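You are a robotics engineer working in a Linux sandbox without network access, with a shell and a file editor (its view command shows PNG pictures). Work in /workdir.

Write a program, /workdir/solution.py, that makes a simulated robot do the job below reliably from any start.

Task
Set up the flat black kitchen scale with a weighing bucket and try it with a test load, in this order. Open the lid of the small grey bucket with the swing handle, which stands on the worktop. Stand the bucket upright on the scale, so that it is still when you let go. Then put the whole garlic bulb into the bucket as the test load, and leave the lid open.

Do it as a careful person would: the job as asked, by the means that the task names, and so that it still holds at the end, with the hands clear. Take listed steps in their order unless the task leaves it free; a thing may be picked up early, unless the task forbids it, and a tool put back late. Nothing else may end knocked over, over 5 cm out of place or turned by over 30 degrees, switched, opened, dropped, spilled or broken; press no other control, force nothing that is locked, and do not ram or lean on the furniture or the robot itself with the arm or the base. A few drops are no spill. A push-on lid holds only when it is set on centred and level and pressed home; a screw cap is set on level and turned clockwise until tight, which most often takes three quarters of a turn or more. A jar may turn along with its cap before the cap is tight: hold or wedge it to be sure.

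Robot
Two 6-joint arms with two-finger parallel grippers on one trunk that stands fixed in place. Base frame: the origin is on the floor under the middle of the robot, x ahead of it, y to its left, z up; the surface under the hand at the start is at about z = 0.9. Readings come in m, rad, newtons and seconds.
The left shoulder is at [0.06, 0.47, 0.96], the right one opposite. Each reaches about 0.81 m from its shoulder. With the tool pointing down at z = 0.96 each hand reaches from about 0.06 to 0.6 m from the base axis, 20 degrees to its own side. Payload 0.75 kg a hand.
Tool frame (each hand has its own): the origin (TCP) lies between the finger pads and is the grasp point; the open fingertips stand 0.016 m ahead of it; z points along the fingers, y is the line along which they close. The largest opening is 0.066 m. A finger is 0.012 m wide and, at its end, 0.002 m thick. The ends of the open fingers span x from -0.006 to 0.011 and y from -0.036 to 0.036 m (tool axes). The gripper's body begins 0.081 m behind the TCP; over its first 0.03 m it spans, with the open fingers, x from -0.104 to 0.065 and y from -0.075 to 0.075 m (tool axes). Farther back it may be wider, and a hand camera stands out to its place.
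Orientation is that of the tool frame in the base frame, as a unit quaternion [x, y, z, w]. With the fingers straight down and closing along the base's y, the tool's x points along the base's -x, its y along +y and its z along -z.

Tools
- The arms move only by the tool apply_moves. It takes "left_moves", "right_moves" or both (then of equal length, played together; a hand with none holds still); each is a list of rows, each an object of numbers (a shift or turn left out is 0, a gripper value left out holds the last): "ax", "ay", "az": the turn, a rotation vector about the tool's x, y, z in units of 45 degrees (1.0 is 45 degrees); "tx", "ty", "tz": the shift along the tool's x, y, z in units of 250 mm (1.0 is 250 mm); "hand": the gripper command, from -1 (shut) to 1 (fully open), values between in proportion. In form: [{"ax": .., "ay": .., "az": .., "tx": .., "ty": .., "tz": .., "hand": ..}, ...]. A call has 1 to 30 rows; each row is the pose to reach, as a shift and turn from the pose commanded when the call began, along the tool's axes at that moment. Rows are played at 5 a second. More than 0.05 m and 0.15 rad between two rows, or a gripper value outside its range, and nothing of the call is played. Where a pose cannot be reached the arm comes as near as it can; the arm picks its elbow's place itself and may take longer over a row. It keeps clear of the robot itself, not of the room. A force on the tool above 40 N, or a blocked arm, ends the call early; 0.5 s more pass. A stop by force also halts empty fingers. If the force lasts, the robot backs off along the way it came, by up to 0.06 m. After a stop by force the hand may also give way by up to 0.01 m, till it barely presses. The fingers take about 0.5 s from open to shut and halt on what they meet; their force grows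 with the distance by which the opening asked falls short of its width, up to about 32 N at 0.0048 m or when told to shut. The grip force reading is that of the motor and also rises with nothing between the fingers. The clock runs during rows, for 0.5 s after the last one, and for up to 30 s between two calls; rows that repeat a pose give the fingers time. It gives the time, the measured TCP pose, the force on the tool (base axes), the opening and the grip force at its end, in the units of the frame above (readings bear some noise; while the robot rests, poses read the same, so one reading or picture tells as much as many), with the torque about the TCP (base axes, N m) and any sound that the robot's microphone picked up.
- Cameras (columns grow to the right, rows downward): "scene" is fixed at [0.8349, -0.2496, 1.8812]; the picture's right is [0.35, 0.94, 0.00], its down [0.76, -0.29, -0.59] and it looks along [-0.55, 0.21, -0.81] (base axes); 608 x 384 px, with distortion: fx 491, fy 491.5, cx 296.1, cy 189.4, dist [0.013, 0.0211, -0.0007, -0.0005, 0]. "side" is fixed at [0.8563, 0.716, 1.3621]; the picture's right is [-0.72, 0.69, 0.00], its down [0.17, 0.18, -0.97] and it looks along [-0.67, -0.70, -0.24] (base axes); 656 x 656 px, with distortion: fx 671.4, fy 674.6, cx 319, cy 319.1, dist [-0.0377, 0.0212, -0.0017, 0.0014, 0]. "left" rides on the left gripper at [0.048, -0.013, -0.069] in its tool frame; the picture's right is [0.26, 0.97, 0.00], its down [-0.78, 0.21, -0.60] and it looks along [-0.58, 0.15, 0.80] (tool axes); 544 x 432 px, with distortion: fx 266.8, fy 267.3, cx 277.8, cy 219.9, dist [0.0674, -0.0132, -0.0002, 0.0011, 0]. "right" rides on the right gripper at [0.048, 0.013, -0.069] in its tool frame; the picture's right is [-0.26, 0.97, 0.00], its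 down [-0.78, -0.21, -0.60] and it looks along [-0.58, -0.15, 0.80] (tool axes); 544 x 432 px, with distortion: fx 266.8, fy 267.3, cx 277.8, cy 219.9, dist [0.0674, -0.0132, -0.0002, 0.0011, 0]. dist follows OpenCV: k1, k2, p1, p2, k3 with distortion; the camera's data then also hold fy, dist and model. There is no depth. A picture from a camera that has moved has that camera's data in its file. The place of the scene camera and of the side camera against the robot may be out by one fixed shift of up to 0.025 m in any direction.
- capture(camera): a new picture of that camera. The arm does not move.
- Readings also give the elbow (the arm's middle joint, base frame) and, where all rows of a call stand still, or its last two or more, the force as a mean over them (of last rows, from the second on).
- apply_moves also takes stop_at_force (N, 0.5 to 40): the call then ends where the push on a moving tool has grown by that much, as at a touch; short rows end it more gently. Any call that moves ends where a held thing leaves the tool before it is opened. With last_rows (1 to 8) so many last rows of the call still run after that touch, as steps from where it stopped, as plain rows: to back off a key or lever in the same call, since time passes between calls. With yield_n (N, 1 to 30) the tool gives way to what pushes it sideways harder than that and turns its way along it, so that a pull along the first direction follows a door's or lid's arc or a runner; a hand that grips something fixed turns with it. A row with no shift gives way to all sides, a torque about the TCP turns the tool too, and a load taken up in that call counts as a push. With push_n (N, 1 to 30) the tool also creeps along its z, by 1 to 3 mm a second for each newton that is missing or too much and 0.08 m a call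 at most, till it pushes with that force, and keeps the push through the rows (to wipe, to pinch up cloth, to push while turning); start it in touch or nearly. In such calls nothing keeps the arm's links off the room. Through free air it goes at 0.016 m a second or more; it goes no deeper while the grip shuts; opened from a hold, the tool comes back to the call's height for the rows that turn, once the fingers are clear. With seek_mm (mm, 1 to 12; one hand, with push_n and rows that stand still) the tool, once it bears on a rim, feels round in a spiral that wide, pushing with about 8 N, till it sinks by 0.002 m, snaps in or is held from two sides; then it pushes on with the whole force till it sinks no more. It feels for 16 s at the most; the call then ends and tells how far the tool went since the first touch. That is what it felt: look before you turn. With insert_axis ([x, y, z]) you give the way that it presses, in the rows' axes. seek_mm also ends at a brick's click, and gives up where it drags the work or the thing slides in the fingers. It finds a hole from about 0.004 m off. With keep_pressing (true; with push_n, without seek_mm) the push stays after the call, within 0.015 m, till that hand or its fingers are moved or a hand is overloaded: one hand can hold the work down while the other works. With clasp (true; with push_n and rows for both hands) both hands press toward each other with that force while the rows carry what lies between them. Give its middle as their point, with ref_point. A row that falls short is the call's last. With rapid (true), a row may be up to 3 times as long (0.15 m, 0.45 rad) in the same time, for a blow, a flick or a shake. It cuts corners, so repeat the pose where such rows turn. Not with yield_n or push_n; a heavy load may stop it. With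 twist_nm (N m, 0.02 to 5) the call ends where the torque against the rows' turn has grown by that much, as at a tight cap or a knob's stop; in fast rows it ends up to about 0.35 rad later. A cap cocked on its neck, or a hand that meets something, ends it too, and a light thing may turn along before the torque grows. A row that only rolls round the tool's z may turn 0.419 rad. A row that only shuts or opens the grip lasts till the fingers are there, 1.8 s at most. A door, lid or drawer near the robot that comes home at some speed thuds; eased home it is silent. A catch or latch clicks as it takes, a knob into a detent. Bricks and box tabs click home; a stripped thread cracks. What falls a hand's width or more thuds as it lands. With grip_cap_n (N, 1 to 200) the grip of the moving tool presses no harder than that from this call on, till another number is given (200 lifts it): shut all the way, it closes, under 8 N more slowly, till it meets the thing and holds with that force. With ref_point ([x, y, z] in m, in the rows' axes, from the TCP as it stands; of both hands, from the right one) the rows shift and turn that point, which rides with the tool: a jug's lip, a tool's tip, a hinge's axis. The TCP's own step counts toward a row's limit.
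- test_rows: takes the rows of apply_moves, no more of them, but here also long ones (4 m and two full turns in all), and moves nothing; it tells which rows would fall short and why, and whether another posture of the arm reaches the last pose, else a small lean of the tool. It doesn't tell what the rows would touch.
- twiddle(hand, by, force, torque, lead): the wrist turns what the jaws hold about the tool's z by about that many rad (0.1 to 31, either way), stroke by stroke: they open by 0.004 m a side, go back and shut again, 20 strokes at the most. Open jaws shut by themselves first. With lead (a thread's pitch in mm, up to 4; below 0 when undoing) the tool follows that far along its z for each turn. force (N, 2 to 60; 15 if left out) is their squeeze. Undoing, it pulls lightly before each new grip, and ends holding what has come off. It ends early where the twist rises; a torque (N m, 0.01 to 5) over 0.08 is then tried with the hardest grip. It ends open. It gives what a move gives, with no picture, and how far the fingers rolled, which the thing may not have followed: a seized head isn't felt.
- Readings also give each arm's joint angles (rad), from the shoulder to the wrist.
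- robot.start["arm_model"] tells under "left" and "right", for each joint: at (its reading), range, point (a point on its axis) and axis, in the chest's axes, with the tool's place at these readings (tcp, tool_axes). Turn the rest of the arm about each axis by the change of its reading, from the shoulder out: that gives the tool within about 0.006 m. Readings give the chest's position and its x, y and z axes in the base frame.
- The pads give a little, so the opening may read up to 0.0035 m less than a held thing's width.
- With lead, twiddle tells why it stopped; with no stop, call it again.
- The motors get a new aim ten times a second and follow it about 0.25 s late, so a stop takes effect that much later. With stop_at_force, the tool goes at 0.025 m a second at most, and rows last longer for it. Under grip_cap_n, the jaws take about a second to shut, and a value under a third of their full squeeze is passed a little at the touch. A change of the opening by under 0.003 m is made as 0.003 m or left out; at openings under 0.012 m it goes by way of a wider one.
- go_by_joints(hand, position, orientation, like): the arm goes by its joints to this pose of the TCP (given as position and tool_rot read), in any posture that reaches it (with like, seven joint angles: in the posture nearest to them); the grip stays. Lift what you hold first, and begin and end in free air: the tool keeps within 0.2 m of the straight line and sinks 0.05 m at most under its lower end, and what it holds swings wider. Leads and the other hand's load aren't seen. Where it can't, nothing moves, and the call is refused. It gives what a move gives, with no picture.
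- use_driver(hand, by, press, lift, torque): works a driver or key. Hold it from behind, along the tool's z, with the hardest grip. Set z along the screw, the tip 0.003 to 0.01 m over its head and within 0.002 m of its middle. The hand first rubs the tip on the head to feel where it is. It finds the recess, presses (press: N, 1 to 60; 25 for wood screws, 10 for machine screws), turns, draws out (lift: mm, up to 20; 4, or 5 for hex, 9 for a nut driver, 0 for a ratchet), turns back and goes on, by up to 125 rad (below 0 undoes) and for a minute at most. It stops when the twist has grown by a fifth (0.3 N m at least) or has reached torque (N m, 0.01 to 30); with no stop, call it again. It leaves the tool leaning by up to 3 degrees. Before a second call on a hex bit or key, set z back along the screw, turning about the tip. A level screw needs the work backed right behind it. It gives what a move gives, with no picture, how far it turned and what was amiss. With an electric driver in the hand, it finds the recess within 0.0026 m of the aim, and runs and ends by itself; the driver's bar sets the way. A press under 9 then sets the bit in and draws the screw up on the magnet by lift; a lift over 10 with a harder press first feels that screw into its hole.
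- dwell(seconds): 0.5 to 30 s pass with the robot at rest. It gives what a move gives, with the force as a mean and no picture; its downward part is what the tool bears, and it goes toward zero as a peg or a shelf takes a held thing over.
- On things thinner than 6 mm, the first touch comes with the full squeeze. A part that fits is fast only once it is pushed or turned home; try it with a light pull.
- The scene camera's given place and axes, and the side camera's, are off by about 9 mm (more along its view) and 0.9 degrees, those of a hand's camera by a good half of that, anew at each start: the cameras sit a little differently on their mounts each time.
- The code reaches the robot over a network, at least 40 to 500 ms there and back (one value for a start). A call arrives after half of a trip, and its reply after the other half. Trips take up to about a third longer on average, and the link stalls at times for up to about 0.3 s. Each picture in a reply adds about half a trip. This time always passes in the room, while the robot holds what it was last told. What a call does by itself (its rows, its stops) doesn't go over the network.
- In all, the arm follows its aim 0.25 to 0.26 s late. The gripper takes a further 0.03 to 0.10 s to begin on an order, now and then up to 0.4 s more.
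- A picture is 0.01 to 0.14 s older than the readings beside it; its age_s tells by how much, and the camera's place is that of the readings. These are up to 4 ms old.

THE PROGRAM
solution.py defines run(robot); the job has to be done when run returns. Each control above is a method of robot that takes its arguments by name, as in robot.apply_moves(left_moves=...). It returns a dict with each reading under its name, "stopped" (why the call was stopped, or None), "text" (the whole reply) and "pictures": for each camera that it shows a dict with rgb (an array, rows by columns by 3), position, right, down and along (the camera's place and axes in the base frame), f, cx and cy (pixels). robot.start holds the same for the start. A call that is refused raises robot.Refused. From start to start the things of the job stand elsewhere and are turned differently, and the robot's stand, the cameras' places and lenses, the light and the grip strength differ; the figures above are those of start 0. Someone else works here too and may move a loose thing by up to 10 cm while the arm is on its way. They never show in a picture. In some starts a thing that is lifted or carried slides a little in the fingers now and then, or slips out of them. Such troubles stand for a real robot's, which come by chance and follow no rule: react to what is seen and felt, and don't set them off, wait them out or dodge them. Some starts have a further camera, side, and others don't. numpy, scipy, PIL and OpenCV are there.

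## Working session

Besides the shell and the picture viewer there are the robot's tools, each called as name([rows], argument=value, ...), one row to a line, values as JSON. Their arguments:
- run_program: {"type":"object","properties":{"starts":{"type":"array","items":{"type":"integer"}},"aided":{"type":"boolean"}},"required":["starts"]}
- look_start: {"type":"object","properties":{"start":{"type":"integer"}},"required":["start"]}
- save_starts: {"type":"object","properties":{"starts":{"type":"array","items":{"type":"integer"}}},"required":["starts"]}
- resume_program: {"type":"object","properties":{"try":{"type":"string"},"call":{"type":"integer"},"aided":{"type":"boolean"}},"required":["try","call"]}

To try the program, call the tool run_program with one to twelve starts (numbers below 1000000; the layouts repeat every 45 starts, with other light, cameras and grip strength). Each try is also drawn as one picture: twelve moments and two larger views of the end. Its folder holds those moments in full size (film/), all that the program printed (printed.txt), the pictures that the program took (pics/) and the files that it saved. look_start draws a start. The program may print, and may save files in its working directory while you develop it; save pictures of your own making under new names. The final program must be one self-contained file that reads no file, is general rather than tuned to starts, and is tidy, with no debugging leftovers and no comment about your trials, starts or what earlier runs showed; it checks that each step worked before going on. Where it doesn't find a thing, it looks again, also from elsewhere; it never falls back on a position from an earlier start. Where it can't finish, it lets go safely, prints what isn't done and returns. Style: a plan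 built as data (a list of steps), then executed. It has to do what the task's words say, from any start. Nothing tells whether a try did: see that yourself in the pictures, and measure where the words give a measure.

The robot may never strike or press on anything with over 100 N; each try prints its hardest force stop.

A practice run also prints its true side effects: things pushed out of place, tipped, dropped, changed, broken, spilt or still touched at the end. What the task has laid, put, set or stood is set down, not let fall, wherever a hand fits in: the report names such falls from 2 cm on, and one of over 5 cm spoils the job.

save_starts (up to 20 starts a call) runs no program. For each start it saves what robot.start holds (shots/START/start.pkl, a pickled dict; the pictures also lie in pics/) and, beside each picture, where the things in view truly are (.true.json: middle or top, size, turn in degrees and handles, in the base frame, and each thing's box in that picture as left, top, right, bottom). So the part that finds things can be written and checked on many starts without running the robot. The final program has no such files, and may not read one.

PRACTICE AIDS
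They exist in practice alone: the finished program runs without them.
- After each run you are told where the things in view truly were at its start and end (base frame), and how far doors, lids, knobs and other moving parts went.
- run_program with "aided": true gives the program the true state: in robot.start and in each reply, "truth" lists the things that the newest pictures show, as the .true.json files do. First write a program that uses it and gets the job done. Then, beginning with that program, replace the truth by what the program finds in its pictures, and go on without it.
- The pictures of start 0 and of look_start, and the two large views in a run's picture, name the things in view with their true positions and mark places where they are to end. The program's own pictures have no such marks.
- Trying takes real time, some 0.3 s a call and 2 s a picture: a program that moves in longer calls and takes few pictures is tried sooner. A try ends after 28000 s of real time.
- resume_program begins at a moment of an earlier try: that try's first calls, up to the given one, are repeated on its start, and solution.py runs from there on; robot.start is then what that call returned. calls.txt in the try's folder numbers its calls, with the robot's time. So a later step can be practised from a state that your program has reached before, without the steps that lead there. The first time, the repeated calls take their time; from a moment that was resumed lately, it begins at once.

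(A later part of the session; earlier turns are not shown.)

```bash
cd /workdir && cat src/a_geom.py src/b_vision.py src/c_things.py
```

```text
from collections import Counter, namedtuple
from contextlib import suppress
from functools import partial
from itertools import islice, product

import cv2
import numpy as np
from numpy.linalg import inv, norm
from scipy.linalg import block_diag
from scipy.spatial import ConvexHull
from scipy.spatial.distance import cdist
from scipy.spatial.transform import Rotation

# ---------------------------------------------------------------- geometry

DEG = np.pi / 180


def unit(v):
    return np.asarray(v, float) / norm(v)


def wrap(angle):
    return (angle + np.pi) % (2 * np.pi) - np.pi


def about(axis, angle):
    """Rotation about the base's axis 0, 1 or 2 by one angle or an array of them."""
    i, j = (axis + 1) % 3, (axis + 2) % 3
    R, sine = np.zeros(np.shape(angle) + (3, 3)), np.sin(angle)
    R[..., i, i] = R[..., j, j] = np.cos(angle)
    R[..., axis, axis], R[..., j, i], R[..., i, j] = 1, sine, -sine
    return R


rx, ry, rz = (partial(about, axis) for axis in range(3))


def frame(R, p=(0, 0, 0)):
    T = np.zeros(np.broadcast_shapes(R.shape[:-2], np.shape(p)[:-1]) + (4, 4))
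    T[..., :3, :3], T[..., :3, 3], T[..., 3, 3] = R, p, 1
    return T


def shift(*p):
    return frame(np.eye(3), p)


def carry(T, points):
    points = np.asarray(points, float)
    return points @ np.swapaxes(T[..., :3, :3], -1, -2) + (T[..., None, :3, 3] if points.ndim > 1 else T[..., :3, 3])


def step(x):
    """The frame of six numbers: a shift and a rotation vector."""
    return frame(cv2.Rodrigues(np.array(x[3:], float))[0], x[:3])


def twist(T):
    """The six numbers of a frame."""
    R = T[:3, :3]
    v = np.array([R[2, 1] - R[1, 2], R[0, 2] - R[2, 0], R[1, 0] - R[0, 1]]) / 2
    if np.trace(R) < 0:
        return np.r_[T[:3, 3], Rotation.from_matrix(R).as_rotvec()]
    return np.r_[T[:3, 3], v * np.arctan2(norm(v), (np.trace(R) - 1) / 2) / max(norm(v), 1e-12)]


def backed(T, by, up=0.0):
    return shift(0, 0, up) @ T @ shift(0, 0, -by)


def blend(A, B, t):
    return A @ step(twist(inv(A) @ B) * t)


def standing(x, y, yaw, z):
    return frame(rz(yaw), np.stack(np.broadcast_arrays(x, y, z), -1))


def heading(v):
    return np.arctan2(v[..., 1], v[..., 0])


def lean(T):
    return np.arccos(np.clip(T[2, 2], -1, 1))


def apart(A, B):
    """How far the points within a hand's width of two frames lie from each other."""
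    x = twist(inv(A) @ B)
    return norm(x[:3]) + 0.08 * norm(x[3:])


def tool(azimuth, tilt, roll=0.0):
    """Fingers leaning by tilt from straight down toward azimuth, rolled about their own axis."""
    return rz(azimuth) @ ry(np.pi - tilt) @ rz(roll)


# ---------------------------------------------------------------- the arms' build

HANDS = ("left", "right")
SHOULDER = {"left": np.array([0.06, 0.47, 0.96]), "right": np.array([0.06, -0.47, 0.96])}
SENSE = {"left": -1, "right": 1}
UPPER_ARM, FOREARM, WRIST_TO_TCP, ELBOW_SET = 0.30585, 0.3, 0.1997, 0.196
LOW = np.array([-3.054, -1.815, 0.035, -3.054, -1.8326, -3.054])
HIGH = np.array([3.054, 1.2217, 3.1067, 3.054, 2.199, 3.054])
OPEN = 0.066


def links(hand, q):
    """Elbow, wrist and tool frame at one or many sets of joint angles."""
    s, q = SENSE[hand], np.moveaxis(q, -1, 0)
    R = rz(s * q[0])
    elbow = SHOULDER[hand] + UPPER_ARM * (R @ ry(q[1] + ELBOW_SET))[..., 2]
    R = R @ ry(q[1] + q[2])
    wrist = elbow + FOREARM * R[..., 2]
    R = R @ rz(s * q[3]) @ ry(q[4]) @ rz(s * q[5])
    return elbow, wrist, frame(R, wrist + WRIST_TO_TCP * R[..., 2])


def forward(hand, q):
    return links(hand, q)[2]


def inverse(hand, T, bent):
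    """Joint angles for one or many tool frames, with the wrist bent to the side given by the sign of
    bent. Out of reach, the elbow comes out overstretched."""
    R = T[..., :3, :3]
    x, y, z = np.moveaxis(T[..., :3, 3] - WRIST_TO_TCP * R[..., 2] - SHOULDER[hand], -1, 0)
    bend = (x * x + y * y + z * z - UPPER_ARM ** 2 - FOREARM ** 2) / (2 * UPPER_ARM * FOREARM)
    bend, swivel = np.arccos(np.clip(bend, -1, 1)) - np.maximum(bend - 1, 0), np.arctan2(y, x)
    rise = np.arctan2(np.hypot(x, y), z) - np.arctan2(FOREARM * np.sin(bend), UPPER_ARM + FOREARM * np.cos(bend))
    a, b, c, d = np.cos(swivel), np.sin(swivel), np.cos(rise + bend), np.sin(rise + bend)
    forearm = np.stack([a * c, b * c, -d, -b, a, 0 * a, a * d, b * d, c], -1).reshape(R.shape)
    M, s, g = forearm @ R, SENSE[hand], np.copysign(1, bent)
    return np.stack([s * swivel, rise - ELBOW_SET, bend + ELBOW_SET, s * np.arctan2(g * M[..., 1, 2], g * M[..., 0, 2]),
                     g * np.arccos(np.clip(M[..., 2, 2], -1, 1)), s * np.arctan2(g * M[..., 2, 1], -g * M[..., 2, 0])], -1)


def slack(q, bend=0.45):
    """How far the joints are from their limits, the elbow from its least bend and the wrist from straight (rad)."""
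    limits = np.minimum(q - LOW, HIGH - q).min(-1)
    return np.minimum(limits, np.minimum(q[..., 2] - bend, np.abs(q[..., 4]) - 0.1))


# ---------------------------------------------------------------- fitting outlines to pictures

BINS = 12


class View:
    """A picture with its lens, ready for fitting outlines: by brightness, or by red against blue."""

    def __init__(self, picture, warmth=False):
        self.rgb = np.ascontiguousarray(picture["rgb"])
        self.focal = np.array([picture["f"], picture.get("fy", picture["f"])])
        self.centre = np.array([picture["cx"], picture["cy"]])
        self.dist = np.array(picture.get("dist", np.zeros(5)), float)
        self.tone = np.log(self.rgb.astype(np.float32).mean(2) + 25)
        if warmth:
            red, _, blue = np.log(cv2.GaussianBlur(self.rgb.astype(np.float32), (0, 0), 1) + 10).transpose(2, 0, 1)
            self.tone = red - blue
        self.soft = cv2.GaussianBlur(self.tone, (0, 0), 0.7)
        self.free = np.ones(self.tone.shape, np.uint8)
        self.maps = {}

    def pixels(self, P):
        xy = np.clip(P[..., :2] / np.maximum(P[..., 2:], 0.005), -1.6, 1.6)
        x, y = xy[..., 0], xy[..., 1]
        r = x * x + y * y
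        k1, k2, p1, p2, k3 = self.dist
        g = 1 + r * (k1 + r * (k2 + r * k3))
        bent = [x * g + 2 * p1 * x * y + p2 * (r + 2 * x * x), y * g + p1 * (r + 2 * y * y) + 2 * p2 * x * y]
        return np.stack(bent, -1) * self.focal + self.centre

    def cell(self, px):
        rows, cols = self.tone.shape
        i = np.round(px).astype(int)
        return np.clip(i[..., 1], 0, rows - 1), np.clip(i[..., 0], 0, cols - 1)

    def usable(self, px, border=3):
        last = np.array(self.tone.shape[::-1]) - 1
        return ((px > border) & (px < last - border)).all(-1) & (self.free[self.cell(px)] > 0)

    def cover(self, P):
        """Leaves out what the convex body with the corners P (camera frame) hides."""
        hull = cv2.convexHull((P[:, :2] / np.maximum(P[:, 2:], 0.004)).astype(np.float32))[:, 0]
        rim = np.vstack([np.linspace(a, b, 30) for a, b in zip(hull, np.roll(hull, -1, 0))])
        rim = np.round(self.pixels(np.c_[rim, np.ones(len(rim))])).astype(np.int32)
        cv2.fillPoly(self.free, [rim], 0)
        cv2.polylines(self.free, [rim], True, 0, 8)

    def cover_ball(self, centre, radius):
        if centre[2] > radius and norm(centre[:2]) < 1.6 * centre[2]:
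            u, v = np.round(self.pixels(centre)).astype(int).tolist()
            cv2.circle(self.free, (u, v), int(self.focal[0] * radius * norm(centre) / centre[2] ** 2) + 2, 0, -1)

    def edges_across(self, px, normal, reach, sign, faint):
        """Places and strengths of the edges that each normal crosses within reach pixels."""
        d = np.arange(-reach - 1, reach + 1.01, 0.5)
        line = px[:, None] + d[None, :, None] * normal[:, None]
        beside = np.array([-1.5, 0, 1.5])[None, None, :, None] * (normal[:, ::-1] * [-1, 1])[:, None, None]
        at = (line[:, :, None] + beside).reshape(len(px), -1, 2).astype(np.float32)
        tone = cv2.remap(self.soft, at[..., 0], at[..., 1], cv2.INTER_LINEAR, borderMode=cv2.BORDER_REPLICATE)
        tone = tone.reshape(len(px), len(d), 3).mean(2)
        rise = (tone[:, 2:] - tone[:, :-2]) * self.usable(line[:, 1:-1], 1)
        rise = np.where(sign[:, None] == 0, np.abs(rise), np.maximum(rise * sign[:, None], 0))
        before, here, after = rise[:, :-2], rise[:, 1:-1], rise[:, 2:]
        peak = (here >= before) & (here > after)
        place = d[2:-2] + 0.25 * peak * (before - after) / np.minimum(before - 2 * here + after, -1e-9)
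        return place, peak * here ** 2 / (here ** 2 + faint ** 2)

    def edge_maps(self, spread):
        """For each direction, how much an edge that runs that way stands out within spread pixels."""
        if spread not in self.maps:
            tone = cv2.GaussianBlur(self.tone, (0, 0), 1.1)
            gx, gy = cv2.Sobel(tone, -1, 1, 0) / 8, cv2.Sobel(tone, -1, 0, 1) / 8
            power, way = gx * gx + gy * gy, np.arctan2(gy, gx)
            power = power / (power + 0.016 ** 2) * self.free
            disc = cv2.getStructuringElement(cv2.MORPH_ELLIPSE, (2 * spread + 1,) * 2)
            maps = [cv2.dilate(power * np.cos(way - np.pi * i / BINS) ** 12, disc) for i in range(BINS)]
            maps = np.array([cv2.GaussianBlur(m, (0, 0), 0.5 * spread + 0.3) for m in maps])
            self.maps[spread] = maps - 0.6 * maps.mean(0)
        return self.maps[spread]

    def plain(self):
        """How even and grey each place is, from 0 to 1."""
        if "plain" not in self.maps:
            colour = np.log(cv2.GaussianBlur(self.rgb, (0, 0), 1.5).astype(np.float32) + 15)
            colour -= colour.mean(2, keepdims=True)
            colour -= np.median(colour.reshape(-1, 3)[::7], axis=0)
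            tone = cv2.GaussianBlur(self.tone, (0, 0), 1.3)
            rough = cv2.blur(np.hypot(cv2.Sobel(tone, -1, 1, 0), cv2.Sobel(tone, -1, 0, 1)) / 8, (3, 3))
            self.maps["plain"] = np.exp(-(rough / 0.03) ** 2 - (norm(colour, axis=2) / 0.2) ** 2)
        return self.maps["plain"]


def shrunk(picture, k):
    """The picture at k times its size."""
    rgb = cv2.resize(np.ascontiguousarray(picture["rgb"]), None, fx=k, fy=k, interpolation=cv2.INTER_AREA)
    return dict(picture, rgb=rgb, f=k * picture["f"], fy=k * picture.get("fy", picture["f"]),
                cx=k * (picture["cx"] + 0.5) - 0.5, cy=k * (picture["cy"] + 0.5) - 0.5)


class Shape:
    """A thing as convex parts. sign: 1 for a part darker than what is around it, 0 for either way.
    shortest: shorter edges of the part are left out. faces: points on its plain grey faces."""

    def __init__(self, parts, sign=0, shortest=0.0, faces=None):
        self.parts, self.faces = parts, faces
        self.corners = np.vstack(parts)
        self.sign = np.broadcast_to(sign, len(parts))
        self.shortest = np.broadcast_to(shortest, len(parts))
        planes = [ConvexHull(part).equations for part in parts]
        self.planes = [p[np.unique(np.round(p, 3), axis=0, return_index=True)[1]] for p in planes]

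    def points(self, marks, ahead=0.0):
        """Marks are rows of: first corner, second corner, share of the way between them, part."""
        a, b = self.corners[marks[:, 0].astype(int)], self.corners[marks[:, 1].astype(int)]
        return a + (b - a) * (marks[:, 2:3] + ahead)

    def hides(self, part, eye, P, inset=0.0007):
        planes = self.planes[part]
        rate = (P - eye) @ planes[:, :3].T
        t = -(planes[:, :3] @ eye + planes[:, 3] + inset) / np.where(np.abs(rate) < 1e-9, 1e-9, rate)
        return np.where(rate < 0, t, 0).max(1) < np.minimum(np.where(rate >= 0, t, 1).min(1), 1)

    def outline(self, view, T, gap=5):
        """Marks along the parts' outlines that no other part hides; T is the thing in the camera frame."""
        marks, first = [np.zeros((0, 4))], 0
        for k, part in enumerate(self.parts):
            P = carry(T, part)
            if P[:, 2].min() > 0.008:
                xy = (P[:, :2] / P[:, 2:]).astype(np.float32)
                hull = cv2.convexHull(xy, returnPoints=False)[:, 0]
                hull = np.r_[hull, hull[0]]
                run = np.r_[0, np.cumsum(norm(np.diff(xy[hull], axis=0), axis=1))] * view.focal[0]
                at = np.arange(gap / 2, min(run[-1], 4000), gap)
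                j = np.searchsorted(run, at) - 1
                a, b, share = hull[j], hull[j + 1], (at - run[j]) / (run[j + 1] - run[j])
                share = share * P[a, 2] / (share * P[a, 2] + (1 - share) * P[b, 2])
                long = norm(part[a] - part[b], axis=1) >= self.shortest[k]
                marks.append(np.c_[a + first, b + first, share, np.full(len(j), k)][long])
            first += len(part)
        marks, eye = np.vstack(marks), inv(T)[:3, 3]
        for k in range(len(self.parts)):
            marks = marks[~self.hides(k, eye, self.points(marks)) | (marks[:, 3] == k)]
        return marks


class Fit:
    """Draws a shape's outline onto a picture's edges, from the guess T and held by the belief
    (mean, covariance). quality: the share of the outline that lies on edges; count: its marks in view;
    weight: what the picture alone says about the pose, and seen: the pose that it alone gives."""

    def __init__(self, view, shape, T, belief, blurs=(6, 4, 3, 2, 1.3, 1), faint=0.03, marks=None):
        self.T, self.quality, self.count, self.score, self.strain = T, 0.0, 0, 0.0, 0.0
        hold = inv(belief[1])
        for blur in blurs:
            used = shape.outline(view, T) if marks is None else marks
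            used = used[view.usable(view.pixels(carry(T, shape.points(used))))]
            if len(used) < 10:
                return
            P = shape.points(used)
            px = view.pixels(carry(T, P))
            along = view.pixels(carry(T, shape.points(used, 0.01))) - px
            normal = along[:, ::-1] * [1, -1] / (norm(along, axis=1, keepdims=True) + 1e-12)
            sign = shape.sign[used[:, 3].astype(int)]
            place, strength = view.edges_across(px, normal, np.ceil(2.5 * blur + 1), sign, faint)
            moved = np.array([view.pixels(carry(T @ step(e * 1e-5), P)) for e in np.eye(6)])
            J = ((moved - px) * normal).sum(2).T / 1e-5
            x, off = np.zeros(6), twist(inv(belief[0]) @ T)
            for _ in range(6):
                pull = strength * np.exp(-0.5 * ((place - (J @ x)[:, None]) / blur) ** 2)
                total = pull.sum(1)
                miss = (pull * place).sum(1) / (total + 1e-9) - J @ x
                w = total / (total + 0.3) / (4 * blur * blur)
                weight, drift = J.T @ (J * w[:, None]), J.T @ (w * miss)
                change = np.linalg.solve(weight + hold, drift - hold @ (x + off))
                x, drift = x + change, drift - weight @ change
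            T = T @ step(x)
        self.T, self.quality, self.count, self.weight = T, pull.max(1).mean(), len(used), weight
        self.seen = T @ step(np.linalg.solve(weight + np.diag([1e3] * 3 + [30] * 3), drift))
        self.strain = (x + off) @ hold @ (x + off)
        self.score = self.quality * self.count / (self.count + 30) - 0.002 * self.strain


def rate(view, shape, anchor, poses, spread, n=90):
    """How well the outline that the shape has at anchor lies on edges at each of many like poses."""
    marks = shape.outline(view, anchor, gap=2)
    if len(marks) < 10:
        return np.zeros(len(poses))
    marks = marks[np.linspace(0, len(marks) - 1, n).astype(int)]
    P = np.vstack([shape.points(marks), shape.points(marks, 0.02)])
    if shape.faces is not None:
        eye = inv(anchor)[:3, 3]
        hidden = np.any([shape.hides(k, eye, shape.faces, 0.002) for k in range(len(shape.parts))], 0)
        P = np.vstack([P, shape.faces[~hidden]])
    px = view.pixels(carry(poses, P))
    rim, along, faces = px[:, :n], px[:, n:2 * n] - px[:, :n], px[:, 2 * n:]
    way = np.round((np.arctan2(along[..., 1], along[..., 0]) / np.pi + 0.5) * BINS).astype(int) % BINS
    ok = view.usable(rim)
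    score = (view.edge_maps(spread)[(way, *view.cell(rim))] * ok).sum(1) / (0.7 * ok.sum(1) + 0.3 * n)
    ok = view.usable(faces)
    return score * ((view.plain()[view.cell(faces)] * ok).sum(1) + 1) / (ok.sum(1) + 2)


def best_few(poses, scores, keep, distance, turn):
    best = []
    for T in poses[np.argsort(-scores)[:2000]]:
        if len(best) < keep and all(norm(T[:3, 3] - B[:3, 3]) > distance or norm(T[:3, 0] - B[:3, 0]) > turn
                                    for B in best):
            best.append(T)
    return best


def search(view, shape, belief):
    """The best fit among poses drawn from a belief, shaken to free it from neighbouring edges."""
    (mean, cov), rng = belief, np.random.default_rng(0)
    draws = rng.normal(size=(2500, 6)) @ np.linalg.cholesky(cov).T * 1.2
    poses = mean @ frame(Rotation.from_rotvec(draws[:, 3:]).as_matrix(), draws[:, :3])
    guesses = [mean] + best_few(poses, rate(view, shape, mean, poses, 4), 5, 0.008, 0.1)
    best = max((Fit(view, shape, T, belief) for T in guesses), key=lambda fit: fit.score)
    for _ in range(16 if best.count else 0):
        shaken = best.T @ step(np.linalg.cholesky(inv(best.weight / 70 + inv(cov))) @ rng.normal(size=6))
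        best = max(best, Fit(view, shape, shaken, belief, (2.5, 1.7, 1.2, 1)), key=lambda fit: fit.score)
    return best


def around(centre, within):
    return centre - within, centre + within


def grid(area, gap):
    """Places (x, y) that fill an area, given by its lowest and highest corner."""
    return np.stack(np.meshgrid(*[np.arange(a + gap / 2, b, gap) for a, b in zip(*area)]), -1).reshape(-1, 2)


def sweep(view, eye, shape, area, z, keep=10):
    """Poses in the camera frame at which a thing might stand within an area, at height z."""
    into, poses, scores = inv(eye), [np.zeros((0, 4, 4))], [np.zeros(0)]
    tile = np.min(np.r_[0.2, np.subtract(area[1], area[0])])
    for centre in grid(area, tile):
        middle = carry(into, [*centre, z])
        if middle[2] < 0.1 or np.abs(middle[:2]).max() > middle[2] + tile:
            continue
        gap = max(0.008, 5 * norm(middle) / view.focal[0])
        spread = int(np.clip(round(0.55 * gap * view.focal[0] / norm(middle)), 3, 6))
        for yaw in np.arange(0, 360, 15) * DEG:
            poses.append(into @ standing(*grid(around(centre, tile / 2), gap).T, yaw, z))
            scores.append(rate(view, shape, into @ standing(*centre, yaw, z), poses[-1], spread))
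    return best_few(np.vstack(poses), np.concatenate(scores), keep, 0.025, 0.5)


def warm_spots(view, eye, places, radius):
    """For each place, how clearly a ball of that radius is a little warmer in colour than its surroundings."""
    P = carry(inv(eye), places)
    across = np.cross(P, [0, 1, 0])
    sides = np.stack([across, np.cross(P, across)], 1)
    sides /= norm(sides, axis=2, keepdims=True)
    round_ = np.exp(2j * np.pi * np.arange(16) / 16)

    def warmth(*sizes):
        offsets = np.concatenate([size * radius * round_ for size in sizes])
        px = view.pixels(P[:, None] + np.c_[offsets.real, offsets.imag] @ sides)
        ok = view.usable(px) & (P[:, 2:] > 0.03)
        values = np.sort(np.where(ok, view.soft[view.cell(px)], 9), axis=1)
        return ok.mean(1), [values[np.arange(len(P)), (share * ok.sum(1)).astype(int)] for share in (0.2, 0.5, 0.8)]

    (shown, inner), (around, outer) = warmth(0.3, 0.7), warmth(1.3, 1.7)
    contrast, mottle = inner[1] - outer[1], inner[2] - inner[0] + outer[2] - outer[0]
    clear = (inner[0] - outer[2]) / (mottle + 0.05)
    return np.where((shown > 0.8) & (around > 0.5) & (contrast < 0.25), clear, -1)


def spread_of(*sigmas):
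    return np.diag(np.square(sigmas))


# ---------------------------------------------------------------- the fingers in their camera

FINGER = np.array([[-0.0207, 0.0053, -0.04], [-0.0013, 0, 0.0155], [0.0085, 0, 0.0155],
                   [0.0085, 0.002, 0.0155], [0.0203, 0.0243, -0.04]])
FINGER_ROOT = np.array([[-0.021, 0.004, -0.045], [0.025, 0.004, -0.045], [0.023, 0.012, -0.03],
                        [0.025, 0.03, -0.045], [-0.026, 0.007, -0.06], [-0.021, 0.03, -0.06]])
FINGER_MARKS = np.array([[5 * k + i, 5 * k + i + 1, share, k] for k in (0, 1)
                         for i, shares in ((0, np.linspace(0, 0.95, 24)), (1, np.linspace(0.2, 0.8, 8)),
                                           (3, np.linspace(0.03, 0.7, 24))) for share in shares])


def both_fingers(corners, width):
    one = corners + [0, width / 2, 0]
    return [one, one * [1, -1, 1]]


def find_mount(view, hand, width):
    """Where the hand's camera sits in the tool frame, from the fingers' edges in its picture."""
    s = SENSE[hand]
    along, right = unit([-0.578, -s * 0.155, 0.801]), unit([-s * 0.259, 0.966, 0])
    right = unit(right - along * (along @ right))
    drawn = frame(np.column_stack([right, np.cross(along, right), along]), [0.047, s * 0.0132, -0.0695])
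    fingers = Shape([carry(inv(drawn), f) for f in both_fingers(FINGER, width)], sign=[1, -1])
    loose = spread_of(0.004, 0.004, 0.008, 0.007, 0.007, 0.007)
    fits = [Fit(view, fingers, shift(0, 0, z), (shift(0, 0, z), loose), (20, 14, 10, 7, 5, 3, 2, 1.3, 1),
                0.12, FINGER_MARKS) for z in (0, -0.008, 0.008)]
    return drawn @ inv(max(fits, key=lambda fit: fit.quality).T)


# ---------------------------------------------------------------- the things

WORKTOP = 0.9


def ring(a, b, r, z, n=6):
    """Corners of a level rectangle of half sides a and b, rounded by r."""
    t = np.linspace(0, np.pi / 2, n)
    return np.vstack([np.c_[sx * (a - r) + r * np.cos(t + k * np.pi / 2), sy * (b - r) + r * np.sin(t + k * np.pi / 2),
                            np.full(n, z)] for k, (sx, sy) in enumerate([(1, 1), (-1, 1), (-1, -1), (1, -1)])])


def block(xs, ys, zs):
    return np.array([[x, y, z] for x in xs for y in ys for z in zs], float)


# The bucket's frame: origin under its middle, x along the lid's hinge, y toward the lid's tab.
RIM, LID_TOP, HINGE, PIVOT = 0.158, 0.1714, np.array([0, -0.07, 0.159]), np.array([0, 0, 0.13])
FOOT_RADIUS, HANDLE_SIDE, HANDLE_LENGTH = 0.07, 0.092, 0.1023
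SHUT, AJAR, RAISED = 0.0, 2.6 * DEG, 108 * DEG
BACK, FRONT = 94 * DEG, -94 * DEG


def lid_frame(angle):
    return frame(rx(angle), HINGE) @ shift(*-HINGE)


def handle_frame(angle):
    """z runs from the pivot to the crossbar; the angle counts from upright toward the hinge."""
    return frame(rx(angle), PIVOT)


def bucket_shape(lid, handle):
    """Parts: wall, rim, lid, tab, the handle's two arms and crossbar and, with the lid up, the mouth."""
    wall = np.vstack([ring(0.0644, 0.0514, 0.0336, 0.001), ring(0.0761, 0.0634, 0.0341, 0.1488)])
    rim = np.vstack([ring(0.083, 0.07, 0.0404, z) for z in (0.1488, RIM)])
    slab = np.vstack([ring(0.0841 - d, 0.0711 - d, 0.04 - d, z) for d, z in (
        (0.0041, 0.1598), (0.0012, 0.161), (0, 0.1639), (0, 0.1673), (0.0012, 0.1702), (0.0041, LID_TOP))])
    tab = np.vstack([block((-0.0336, 0.0336), (0.068, 0.0759), (0.1607, 0.1677)),
                     block((-0.0336, 0.0336), (0.0779,), (0.1627, 0.1657))])
    strips = [block((s * 0.0902, s * 0.094), (-0.0061, 0.0061), (-0.0047, 0.09)) for s in (-1, 1)]
    strips.append(block((-0.08, 0.08), (-0.0061, 0.0061), (0.1004, 0.1042)))
    parts = [wall, rim] + [carry(lid_frame(lid), p) for p in (slab, tab)]
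    parts += [carry(handle_frame(handle), p) for p in strips]
    top = np.vstack([ring(0.06, 0.048, 0.03, LID_TOP, 2), ring(0.03, 0.02, 0.01, LID_TOP, 1)])
    faces = np.vstack([carry(lid_frame(lid), top), ring(0.067, 0.054, 0.034, 0.035, 3),
                       ring(0.071, 0.058, 0.034, 0.08, 3)])
    sign, shortest = [0, 0, 0, 0, 1, 1, 1, 0], [0, 0, 0, 0, 0.02, 0.02, 0.02, 0]
    if lid > 25 * DEG:
        parts.append(np.vstack([ring(0.074, 0.061, 0.032, RIM + z) for z in (0, 0.0002)]))
        faces = np.vstack([faces, carry(lid_frame(lid), top - [0, 0, 0.0116])])
    return Shape(parts, sign[:len(parts)], shortest[:len(parts)], faces)



# The scale's frame: origin under the middle of its pan, x away from the display.
PAN = 0.018
SCALE = Shape([np.vstack([ring(0.109, 0.084, 0.0185, z) for z in (0.0105, PAN)]) - [0.018, 0, 0],
               np.vstack([ring(0.097, 0.072, 0.015, z) for z in (0.002, 0.0105)]) - [0.018, 0, 0],
               block((-0.1165, -0.092), (-0.03, 0.03), (PAN, PAN + 0.0002))],
              sign=[1, 1, -1], faces=block((-0.07, -0.03, 0.01, 0.05), (-0.06, -0.02, 0.02, 0.06), (PAN,)))

# The garlic's frame: origin in the middle of the bulb.
BULB_RADIUS, BULB_HEIGHT = 0.026, 0.02
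GARLIC = Shape([np.vstack([ring(r, r, r, z - BULB_HEIGHT, 7) for r, z in (
    (0.012, 0.001), (0.021, 0.005), (0.026, 0.012), (0.027, 0.018), (0.024, 0.025), (0.016, 0.032), (0.007, 0.038))])],
    sign=-1)
```

```bash
cd /workdir && cat src/d_survey.py src/e_rig.py
```

```text
# ---------------------------------------------------------------- one estimate from all pictures

FIXED_CAMERAS = ("scene", "side")
Shot = namedtuple("Shot", "camera picture read q width balls")


class Survey:
    """Least squares over all fits: the things' places, and how far the cameras and the arms' joints,
    feet and hands truly are from what is read. A thing gets a new key each time it may have moved."""

    def __init__(self):
        self.x, self.sigma, self.anchor, self.mount, self.sights = {}, {}, {}, {}, []
        self.cov = np.zeros((0, 0))
        for hand in HANDS:
            self.add(hand, [0.014] * 3 + [0.035] * 3 + [0.003] * 3 + [0.005] * 3 + [0.001] * 3 + [0.004] * 3)
        for camera in FIXED_CAMERAS:
            self.add(camera, [0.018] * 3 + [0.015] * 3)

    def add(self, key, sigma):
        self.x[key], self.sigma[key] = np.zeros(len(sigma)), np.array(sigma, float)
        self.cov = block_diag(self.cov, spread_of(*sigma))

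    def add_place(self, T, sigma):
        key = len(self.anchor)
        self.anchor[key] = T
        self.add(key, sigma)
        return key

    def place(self, key):
        return self.anchor[key] @ step(self.x[key])

    def foot(self, hand):
        return shift(*SHOULDER[hand]) @ step(self.x[hand][6:12]) @ shift(*-SHOULDER[hand])

    def true_tool(self, hand, q, read):
        x = self.x[hand]
        return self.foot(hand) @ forward(hand, q + x[:6]) @ inv(forward(hand, q)) @ read @ step(x[12:])

    def joints_for(self, hand, T, bent):
        """The joint readings at which the tool truly is at T."""
        return inverse(hand, inv(self.foot(hand)) @ T @ inv(step(self.x[hand][12:])), bent) - self.x[hand][:6]

    def eye(self, shot):
        if shot.camera in HANDS:
            return self.true_tool(shot.camera, shot.q, shot.read) @ self.mount[shot.camera]
        return shot.read @ step(self.x[shot.camera])

    def slices(self):
        ends = np.cumsum([len(x) for x in self.x.values()])
        return {key: slice(end - len(x), end) for (key, x), end in zip(self.x.items(), ends)}

    def linearise(self, shot, key, about):
        """The thing's pose in the camera against about, and its slopes by all unknowns."""
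        def miss():
            return twist(inv(self.eye(shot) @ about) @ self.place(key))
        here, at = miss(), self.slices()
        J = np.zeros((6, len(self.cov)))
        for name in (shot.camera, key):
            for i in range(len(self.x[name])):
                self.x[name][i] += 1e-5
                J[:, at[name].start + i] = (miss() - here) / 1e-5
                self.x[name][i] -= 1e-5
        return here, J

    def note(self, shot, key, fit):
        floor = spread_of(*[0.0007] * 3, *[0.003] * 3)
        self.sights.append((shot, key, fit.seen, fit.weight @ inv(np.eye(6) + floor @ fit.weight)))
        self.solve()

    def forget(self, shot, key):
        self.sights = [sight for sight in self.sights if sight[0] is not shot or sight[1] != key]
        self.solve()

    def solve(self):
        hold = 1 / np.concatenate(list(self.sigma.values())) ** 2
        start = np.concatenate(list(self.x.values()))
        lines = [(*self.linearise(shot, key, seen), weight) for shot, key, seen, weight in self.sights]
        change = np.zeros(len(start))
        for turn in range(6):
            H, g = np.diag(hold), hold * start
            for miss, J, weight in lines:
                left = miss + J @ change
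                trust = 1 / (1 + left @ weight @ left / 20) if turn else 1
                H, g = H + trust * J.T @ weight @ J, g + trust * J.T @ weight @ miss
            change = -np.linalg.solve(H, g)
        for key, at in self.slices().items():
            self.x[key] = start[at] + change[at]
        self.cov = inv(H)

    def belief(self, shot, key):
        """Mean and covariance of the thing's pose in the shot's camera frame."""
        mean = inv(self.eye(shot)) @ self.place(key)
        J = self.linearise(shot, key, mean)[1]
        return mean, J @ self.cov @ J.T + spread_of(*[0.001] * 3, *[0.004] * 3)

    def guess(self, shot, T, sigma):
        """The same for a thing that is only supposed to be at T."""
        key = self.add_place(T, sigma)
        belief = self.belief(shot, key)
        del self.x[key], self.sigma[key], self.anchor[key]
        self.cov = self.cov[:-6, :-6]
        return belief

# ---------------------------------------------------------------- room for the arms

FINGER_BALLS = np.array([[0.003, 0.001, 0.011, 0.006], [0.002, 0.004, 0, 0.009], [0.001, 0.008, -0.016, 0.013],
                         [0, 0.013, -0.04, 0.021], [0, 0.015, -0.065, 0.025]])
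BODY_BALLS = np.array([[0, y, -0.1, 0.028] for y in (-0.055, -0.02, 0.02, 0.055)] + [
    [-0.075, 0, -0.105, 0.036], [-0.04, 0, -0.12, 0.03], [0.045, 0, -0.088, 0.025],
    [0, 0, -0.145, 0.048], [0, 0, -0.2, 0.048]])
FINGERS = 2 * len(FINGER_BALLS)


def balls_at(centres, radius):
    return np.concatenate([centres, np.broadcast_to(radius, centres.shape[:-1])[..., None]], -1)


def arm_balls(hand, q, width):
    """Balls (x, y, z, radius) that fill an arm: fingers, the gripper's body, forearm, upper arm."""
    elbow, wrist, T = links(hand, q)
    finger = FINGER_BALLS + [0, width / 2, 0, 0]
    grip = np.vstack([finger, finger * [1, -1, 1, 1], BODY_BALLS])
    bones = [np.linspace(wrist, elbow, 7, axis=-2)[..., 1:, :], np.linspace(elbow, SHOULDER[hand], 7, axis=-2)[..., 1:4, :]]
    return np.concatenate([balls_at(carry(T, grip[:, :3]), grip[:, 3]), *(balls_at(b, 0.042) for b in bones)], -2)


def outside(a, b):
    return np.hypot(np.maximum(a, 0), np.maximum(b, 0)) + np.minimum(np.maximum(a, b), 0)


class Box:
    """A box in the frame T, its upright edges rounded by corner."""

    def __init__(self, low, high, T=np.eye(4), corner=0.0):
        self.low, self.high, self.into, self.corner = np.array(low), np.array(high), inv(T), corner

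    def gap(self, balls):
        P = carry(self.into, balls[..., :3])
        x, y, z = np.moveaxis(np.maximum(self.low - P, P - self.high) + [self.corner, self.corner, 0], -1, 0)
        return (outside(outside(x, y) - self.corner, z) - balls[..., 3]).min(-1)


class Balls:
    def __init__(self, balls):
        self.balls = balls.reshape(-1, 4)

    def gap(self, balls):
        gaps = (cdist(balls[..., :3].reshape(-1, 3), self.balls[:, :3]) - self.balls[:, 3]).min(1)
        return (gaps.reshape(balls.shape[:-1]) - balls[..., 3]).min(-1)


def clearance(balls, obstacles):
    return np.min([np.ones(balls.shape[:-2])] + [thing.gap(balls) for thing in obstacles], 0)


def between(a, b, gap):
    """Even steps from a (left out) to b."""
    return np.linspace(a, b, int(np.abs(b - a).max() / gap) + 2)[1:]


def joint_way(corners):
    """Small steps through joint readings. Where the wrist passes straight, it alone moves."""
    stops = [corners[0]]
    for a, b in zip(corners, corners[1:]):
        if a[4] * b[4] < 0:
            straight, bend = a + (b - a) * a[4] / (a[4] - b[4]), np.copysign(0.3, a[4]) * np.eye(6)[4]
            stops += [straight + bend, straight - bend]
        stops.append(b)
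    return np.vstack([between(a, b, 0.02) for a, b in zip(stops, stops[1:])])


def line(A, B):
    """Poses along the straight way from A (left out) to B."""
    turn = twist(inv(A) @ B)
    n = int(max(norm(turn[:3]) / 0.005, norm(turn[3:]) / 0.03)) + 1
    return [blend(A, B, (k + 1) / n) for k in range(n)]


# ---------------------------------------------------------------- moving and looking

class Trouble(Exception):
    """A step can't go on as planned."""


class Stop(Trouble):
    """A move has ended early."""


class Arm:
    """Moves one arm by true poses. It keeps track of the commanded pose, and leads the command by
    what the joints will trail through friction and weight. load: the radius of what it carries;
    engaged: while the hand is at a thing, the opening with which to leave it; bend: the least bend of
    the elbow to plan with, since at a stretched elbow the joints' friction reads as a high force;
    adrift: a stop has left the commanded pose only roughly known."""

    def __init__(self, rig, hand):
        self.rig, self.hand = rig, hand
        self.way, self.trim = np.zeros(6), np.zeros(6)
        self.home = self.goal = self.q
        self.aim, self.load, self.engaged, self.bend, self.adrift = self.read, 0.0, None, 0.5, False

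    def reading(self, name):
        return self.rig.readings[self.hand + "_" + name]

    @property
    def read(self):
        return frame(Rotation.from_quat(self.reading("tool_rot")).as_matrix(), self.reading("position"))

    @property
    def q(self):
        rough = np.delete(self.reading("joint angles"), 2)
        fine = inverse(self.hand, self.read, rough[4])
        return fine if np.abs(fine - rough).max() < 0.05 else rough

    @property
    def pose(self):
        return self.rig.survey.true_tool(self.hand, self.q, self.read)

    @property
    def width(self):
        return self.reading("width")

    @property
    def parked(self):
        return np.abs(self.goal - self.home).max() < 0.1

    def balls(self, q=None, width=None):
        """The arm's balls at some joint readings, the last one for what it holds."""
        q = (self.q if q is None else q) + self.rig.survey.x[self.hand][:6]
        balls = arm_balls(self.hand, q, self.width if width is None else width)
        held = balls_at(forward(self.hand, q)[..., None, :3, 3], self.load)
        return np.concatenate([balls, held], -2) if self.load else balls

    def joints(self, T, bent=None):
        return self.rig.survey.joints_for(self.hand, T, self.goal[4] if bent is None else bent)

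    def command(self, q):
        elbow, wrist, T = links(self.hand, q)
        out = rz(SENSE[self.hand] * q[0])[:, 0]
        weight = (8.8 * elbow + 9.3 * wrist + 8.8 * carry(T, [0, 0, -0.125]) - 26.9 * SHOULDER[self.hand]) @ out
        lead = self.way * [0.002, 0.007 + 0.001 * abs(weight), 0.005, 0.004, 0.004, 0.004]
        return forward(self.hand, q + lead + self.trim - [0, 0.0023 * weight, 0, 0, 0, 0])

    def play(self, path, pace=0.04, rest=0, grip=None, **options):
        """Runs through joint readings, by up to pace metres a row."""
        poses = [self.aim]
        for q in path:
            self.way, self.goal = np.clip(self.way + (q - self.goal) / 0.004, -1, 1), q
            poses += line(poses[-1], self.command(q))
        rows = [self.aim]
        for T, after in zip(poses[1:], poses[2:]):
            ahead = twist(inv(rows[-1]) @ after)
            if norm(ahead[:3]) > pace or norm(ahead[3:]) > 3 * pace:
                rows.append(T)
        rows = rows[1:] + [poses[-1]] * (1 + rest)
        for first in range(0, len(rows), 30):
            self.send(rows[first:first + 30], grip, **options)

    def send(self, poses, grip=None, **options):
        rows = [twist(inv(self.aim) @ T) / ([0.25] * 3 + [np.pi / 4] * 3) for T in poses]
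        rows = [dict(zip(("tx", "ty", "tz", "ax", "ay", "az"), row.tolist())) for row in rows]
        if grip is not None:
            rows = [dict(row, hand=2 * grip / OPEN - 1) for row in rows]
        self.arrive(self.rig.robot.apply_moves(**{self.hand + "_moves": rows}, **options), poses[-1])

    def jump(self, q):
        """A short way by the joints, which also takes the wrist through straight."""
        T = self.command(q)
        with suppress(self.rig.robot.Refused):
            readings = self.rig.robot.go_by_joints(
                hand=self.hand, position=T[:3, 3].tolist(), like=np.insert(q, 2, 0).tolist(),
                orientation=Rotation.from_matrix(T[:3, :3]).as_quat().tolist())
            self.goal, self.adrift = q, False
            self.arrive(readings, T)

    def arrive(self, readings, aim):
        """Takes in the reply to a move, which a stop or a pose out of reach may have ended early."""
        self.rig.readings, self.aim = readings, aim
        why = readings["stopped"] or next((name for name in readings if "out of reach" in name), None)
        if why:
            self.resume()
            self.aim, self.adrift = self.read, True
            if "force" in why and self.goal[2] < 1.1:
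                self.bend = min(self.bend + 0.04, 0.7)
            raise Stop("the " + self.hand + " arm ended its move early: " + why)

    def resume(self):
        """Goes on from where the arm is, not from where it was meant to be."""
        self.goal, self.way = self.q, np.zeros(6)

    def grip(self, width, **options):
        self.send([self.aim] * 3, width, **options)

    def pinch(self, force, least, most, what):
        self.grip(0, grip_cap_n=force)
        if not least < self.width < most:
            raise Trouble("the fingers missed the " + what)

    def withdraw(self):
        """Lets go of what the hand is at, and goes straight back from it."""
        if self.engaged is not None:
            self.grip(self.engaged, grip_cap_n=200)
            self.engaged = None
            self.send([backed(self.aim, by, by / 5) for by in np.linspace(0.01, 0.1, 8)])
            self.resume()

    def glide(self, *poses, **options):
        """Straight from pose to pose."""
        here = self.rig.survey.true_tool(self.hand, self.goal, forward(self.hand, self.goal))
        path = self.joints(np.array([T for A, B in zip((here,) + poses, poses) for T in line(A, B)]))
        if slack(path).min() < -0.2 or np.abs(np.diff([self.goal, *path], axis=0)).max() > 0.6:
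            raise Trouble("the " + self.hand + " arm can't follow a straight way")
        self.play(path, **options)
        if np.abs(self.q - self.goal).max() > 0.3:
            self.resume()

    def settle(self, T, within=0.0015, tries=3):
        """Corrects what the arm rests off the pose T, in free air."""
        for _ in range(tries):
            self.trim, self.goal = self.trim + self.goal - self.q, self.q
            if norm(twist(inv(T) @ self.pose) * [1, 1, 1, 0.05, 0.05, 0.05]) < within:
                break
            self.glide(T)

    def route(self, goal, obstacles, room=0.03):
        """Joint readings that lead to goal and keep off the obstacles, or None. With a load it is the
        one of several that is shortest and lowest and stays best over the worktop."""
        start, rng = self.goal, np.random.default_rng(1)
        ends = [(q, clearance(self.balls(q, OPEN), obstacles) - 0.003) for q in (start, goal)]

        def through(*corners):
            path = joint_way(corners)
            need = np.min([gap + 0.05 * np.abs(path[::3] - q).max(1) for q, gap in ends], 0)
            clear = clearance(self.balls(path[::3], OPEN), obstacles) > np.minimum(need, room)
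            return path if clear.all() else None

        def ways():
            yield through(start, goal)
            for wide in np.linspace(0.1, 1, 700):
                raised = rng.normal(size=(2, 6)) * wide * [0.6, 0.5, 0.5, 0.5, 0.7, 0.3] - [0, wide / 2, 0, 0, 0, 0]
                corners = np.clip(np.array([start, goal]) + raised, LOW + 0.15, HIGH - 0.15)
                if slack(corners, self.bend + 0.2).min() > 0.05:
                    yield through(start, *corners, goal)

        def risk(path):
            places = forward(self.hand, path)[:, :3, 3]
            return norm(np.diff(places, axis=0), axis=1).sum() + places[:, 2].max() - 2 * places[:, 0].min()

        free = (path for path in ways() if path is not None)
        return min(islice(free, 60 if self.load else 1), key=risk, default=None)

    def swing(self, goal, obstacles, **options):
        """Through free air to the joint readings goal."""
        path = self.route(goal, obstacles)
        if path is None:
            raise Trouble("the " + self.hand + " arm finds no free way")
        self.trim, self.engaged = np.zeros(6), None
        path = np.vstack([path[:-1][np.abs(path[:-1, 4]) > 0.12], goal])
        for leg in np.split(path, np.flatnonzero(path[1:, 4] * path[:-1, 4] < 0) + 1):
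            if self.adrift or leg[0, 4] * self.goal[4] < 0:
                self.jump(leg[0])
            self.play(leg, rest=1, **options)
        if np.abs(self.q - goal).max() > 0.3:
            self.resume()
            self.adrift = True
            raise Trouble("the " + self.hand + " arm took another posture")


class Rig:
    def __init__(self, robot):
        self.robot, self.readings, self.survey = robot, robot.start, Survey()
        self.arms = {hand: Arm(self, hand) for hand in HANDS}
        self.fixed = [camera for camera in FIXED_CAMERAS if camera in robot.start["pictures"]]
        for hand, arm in self.arms.items():
            self.survey.mount[hand] = find_mount(View(self.shoot(hand).picture), hand, arm.width)

    def other(self, arm):
        return self.arms[HANDS[arm.hand == HANDS[0]]]

    def shoot(self, camera):
        picture = self.robot.capture(camera=camera)["pictures"][camera]
        if camera in HANDS:
            arm = self.arms[camera]
            return Shot(camera, picture, arm.read, arm.q, arm.width, self.other(arm).balls())
        axes = Rotation.from_matrix(np.column_stack([picture["right"], picture["down"], picture["along"]]))
        balls = np.vstack([arm.balls() for arm in self.arms.values()])
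        return Shot(camera, picture, frame(axes.as_matrix(), picture["position"]), None, None, balls)
```

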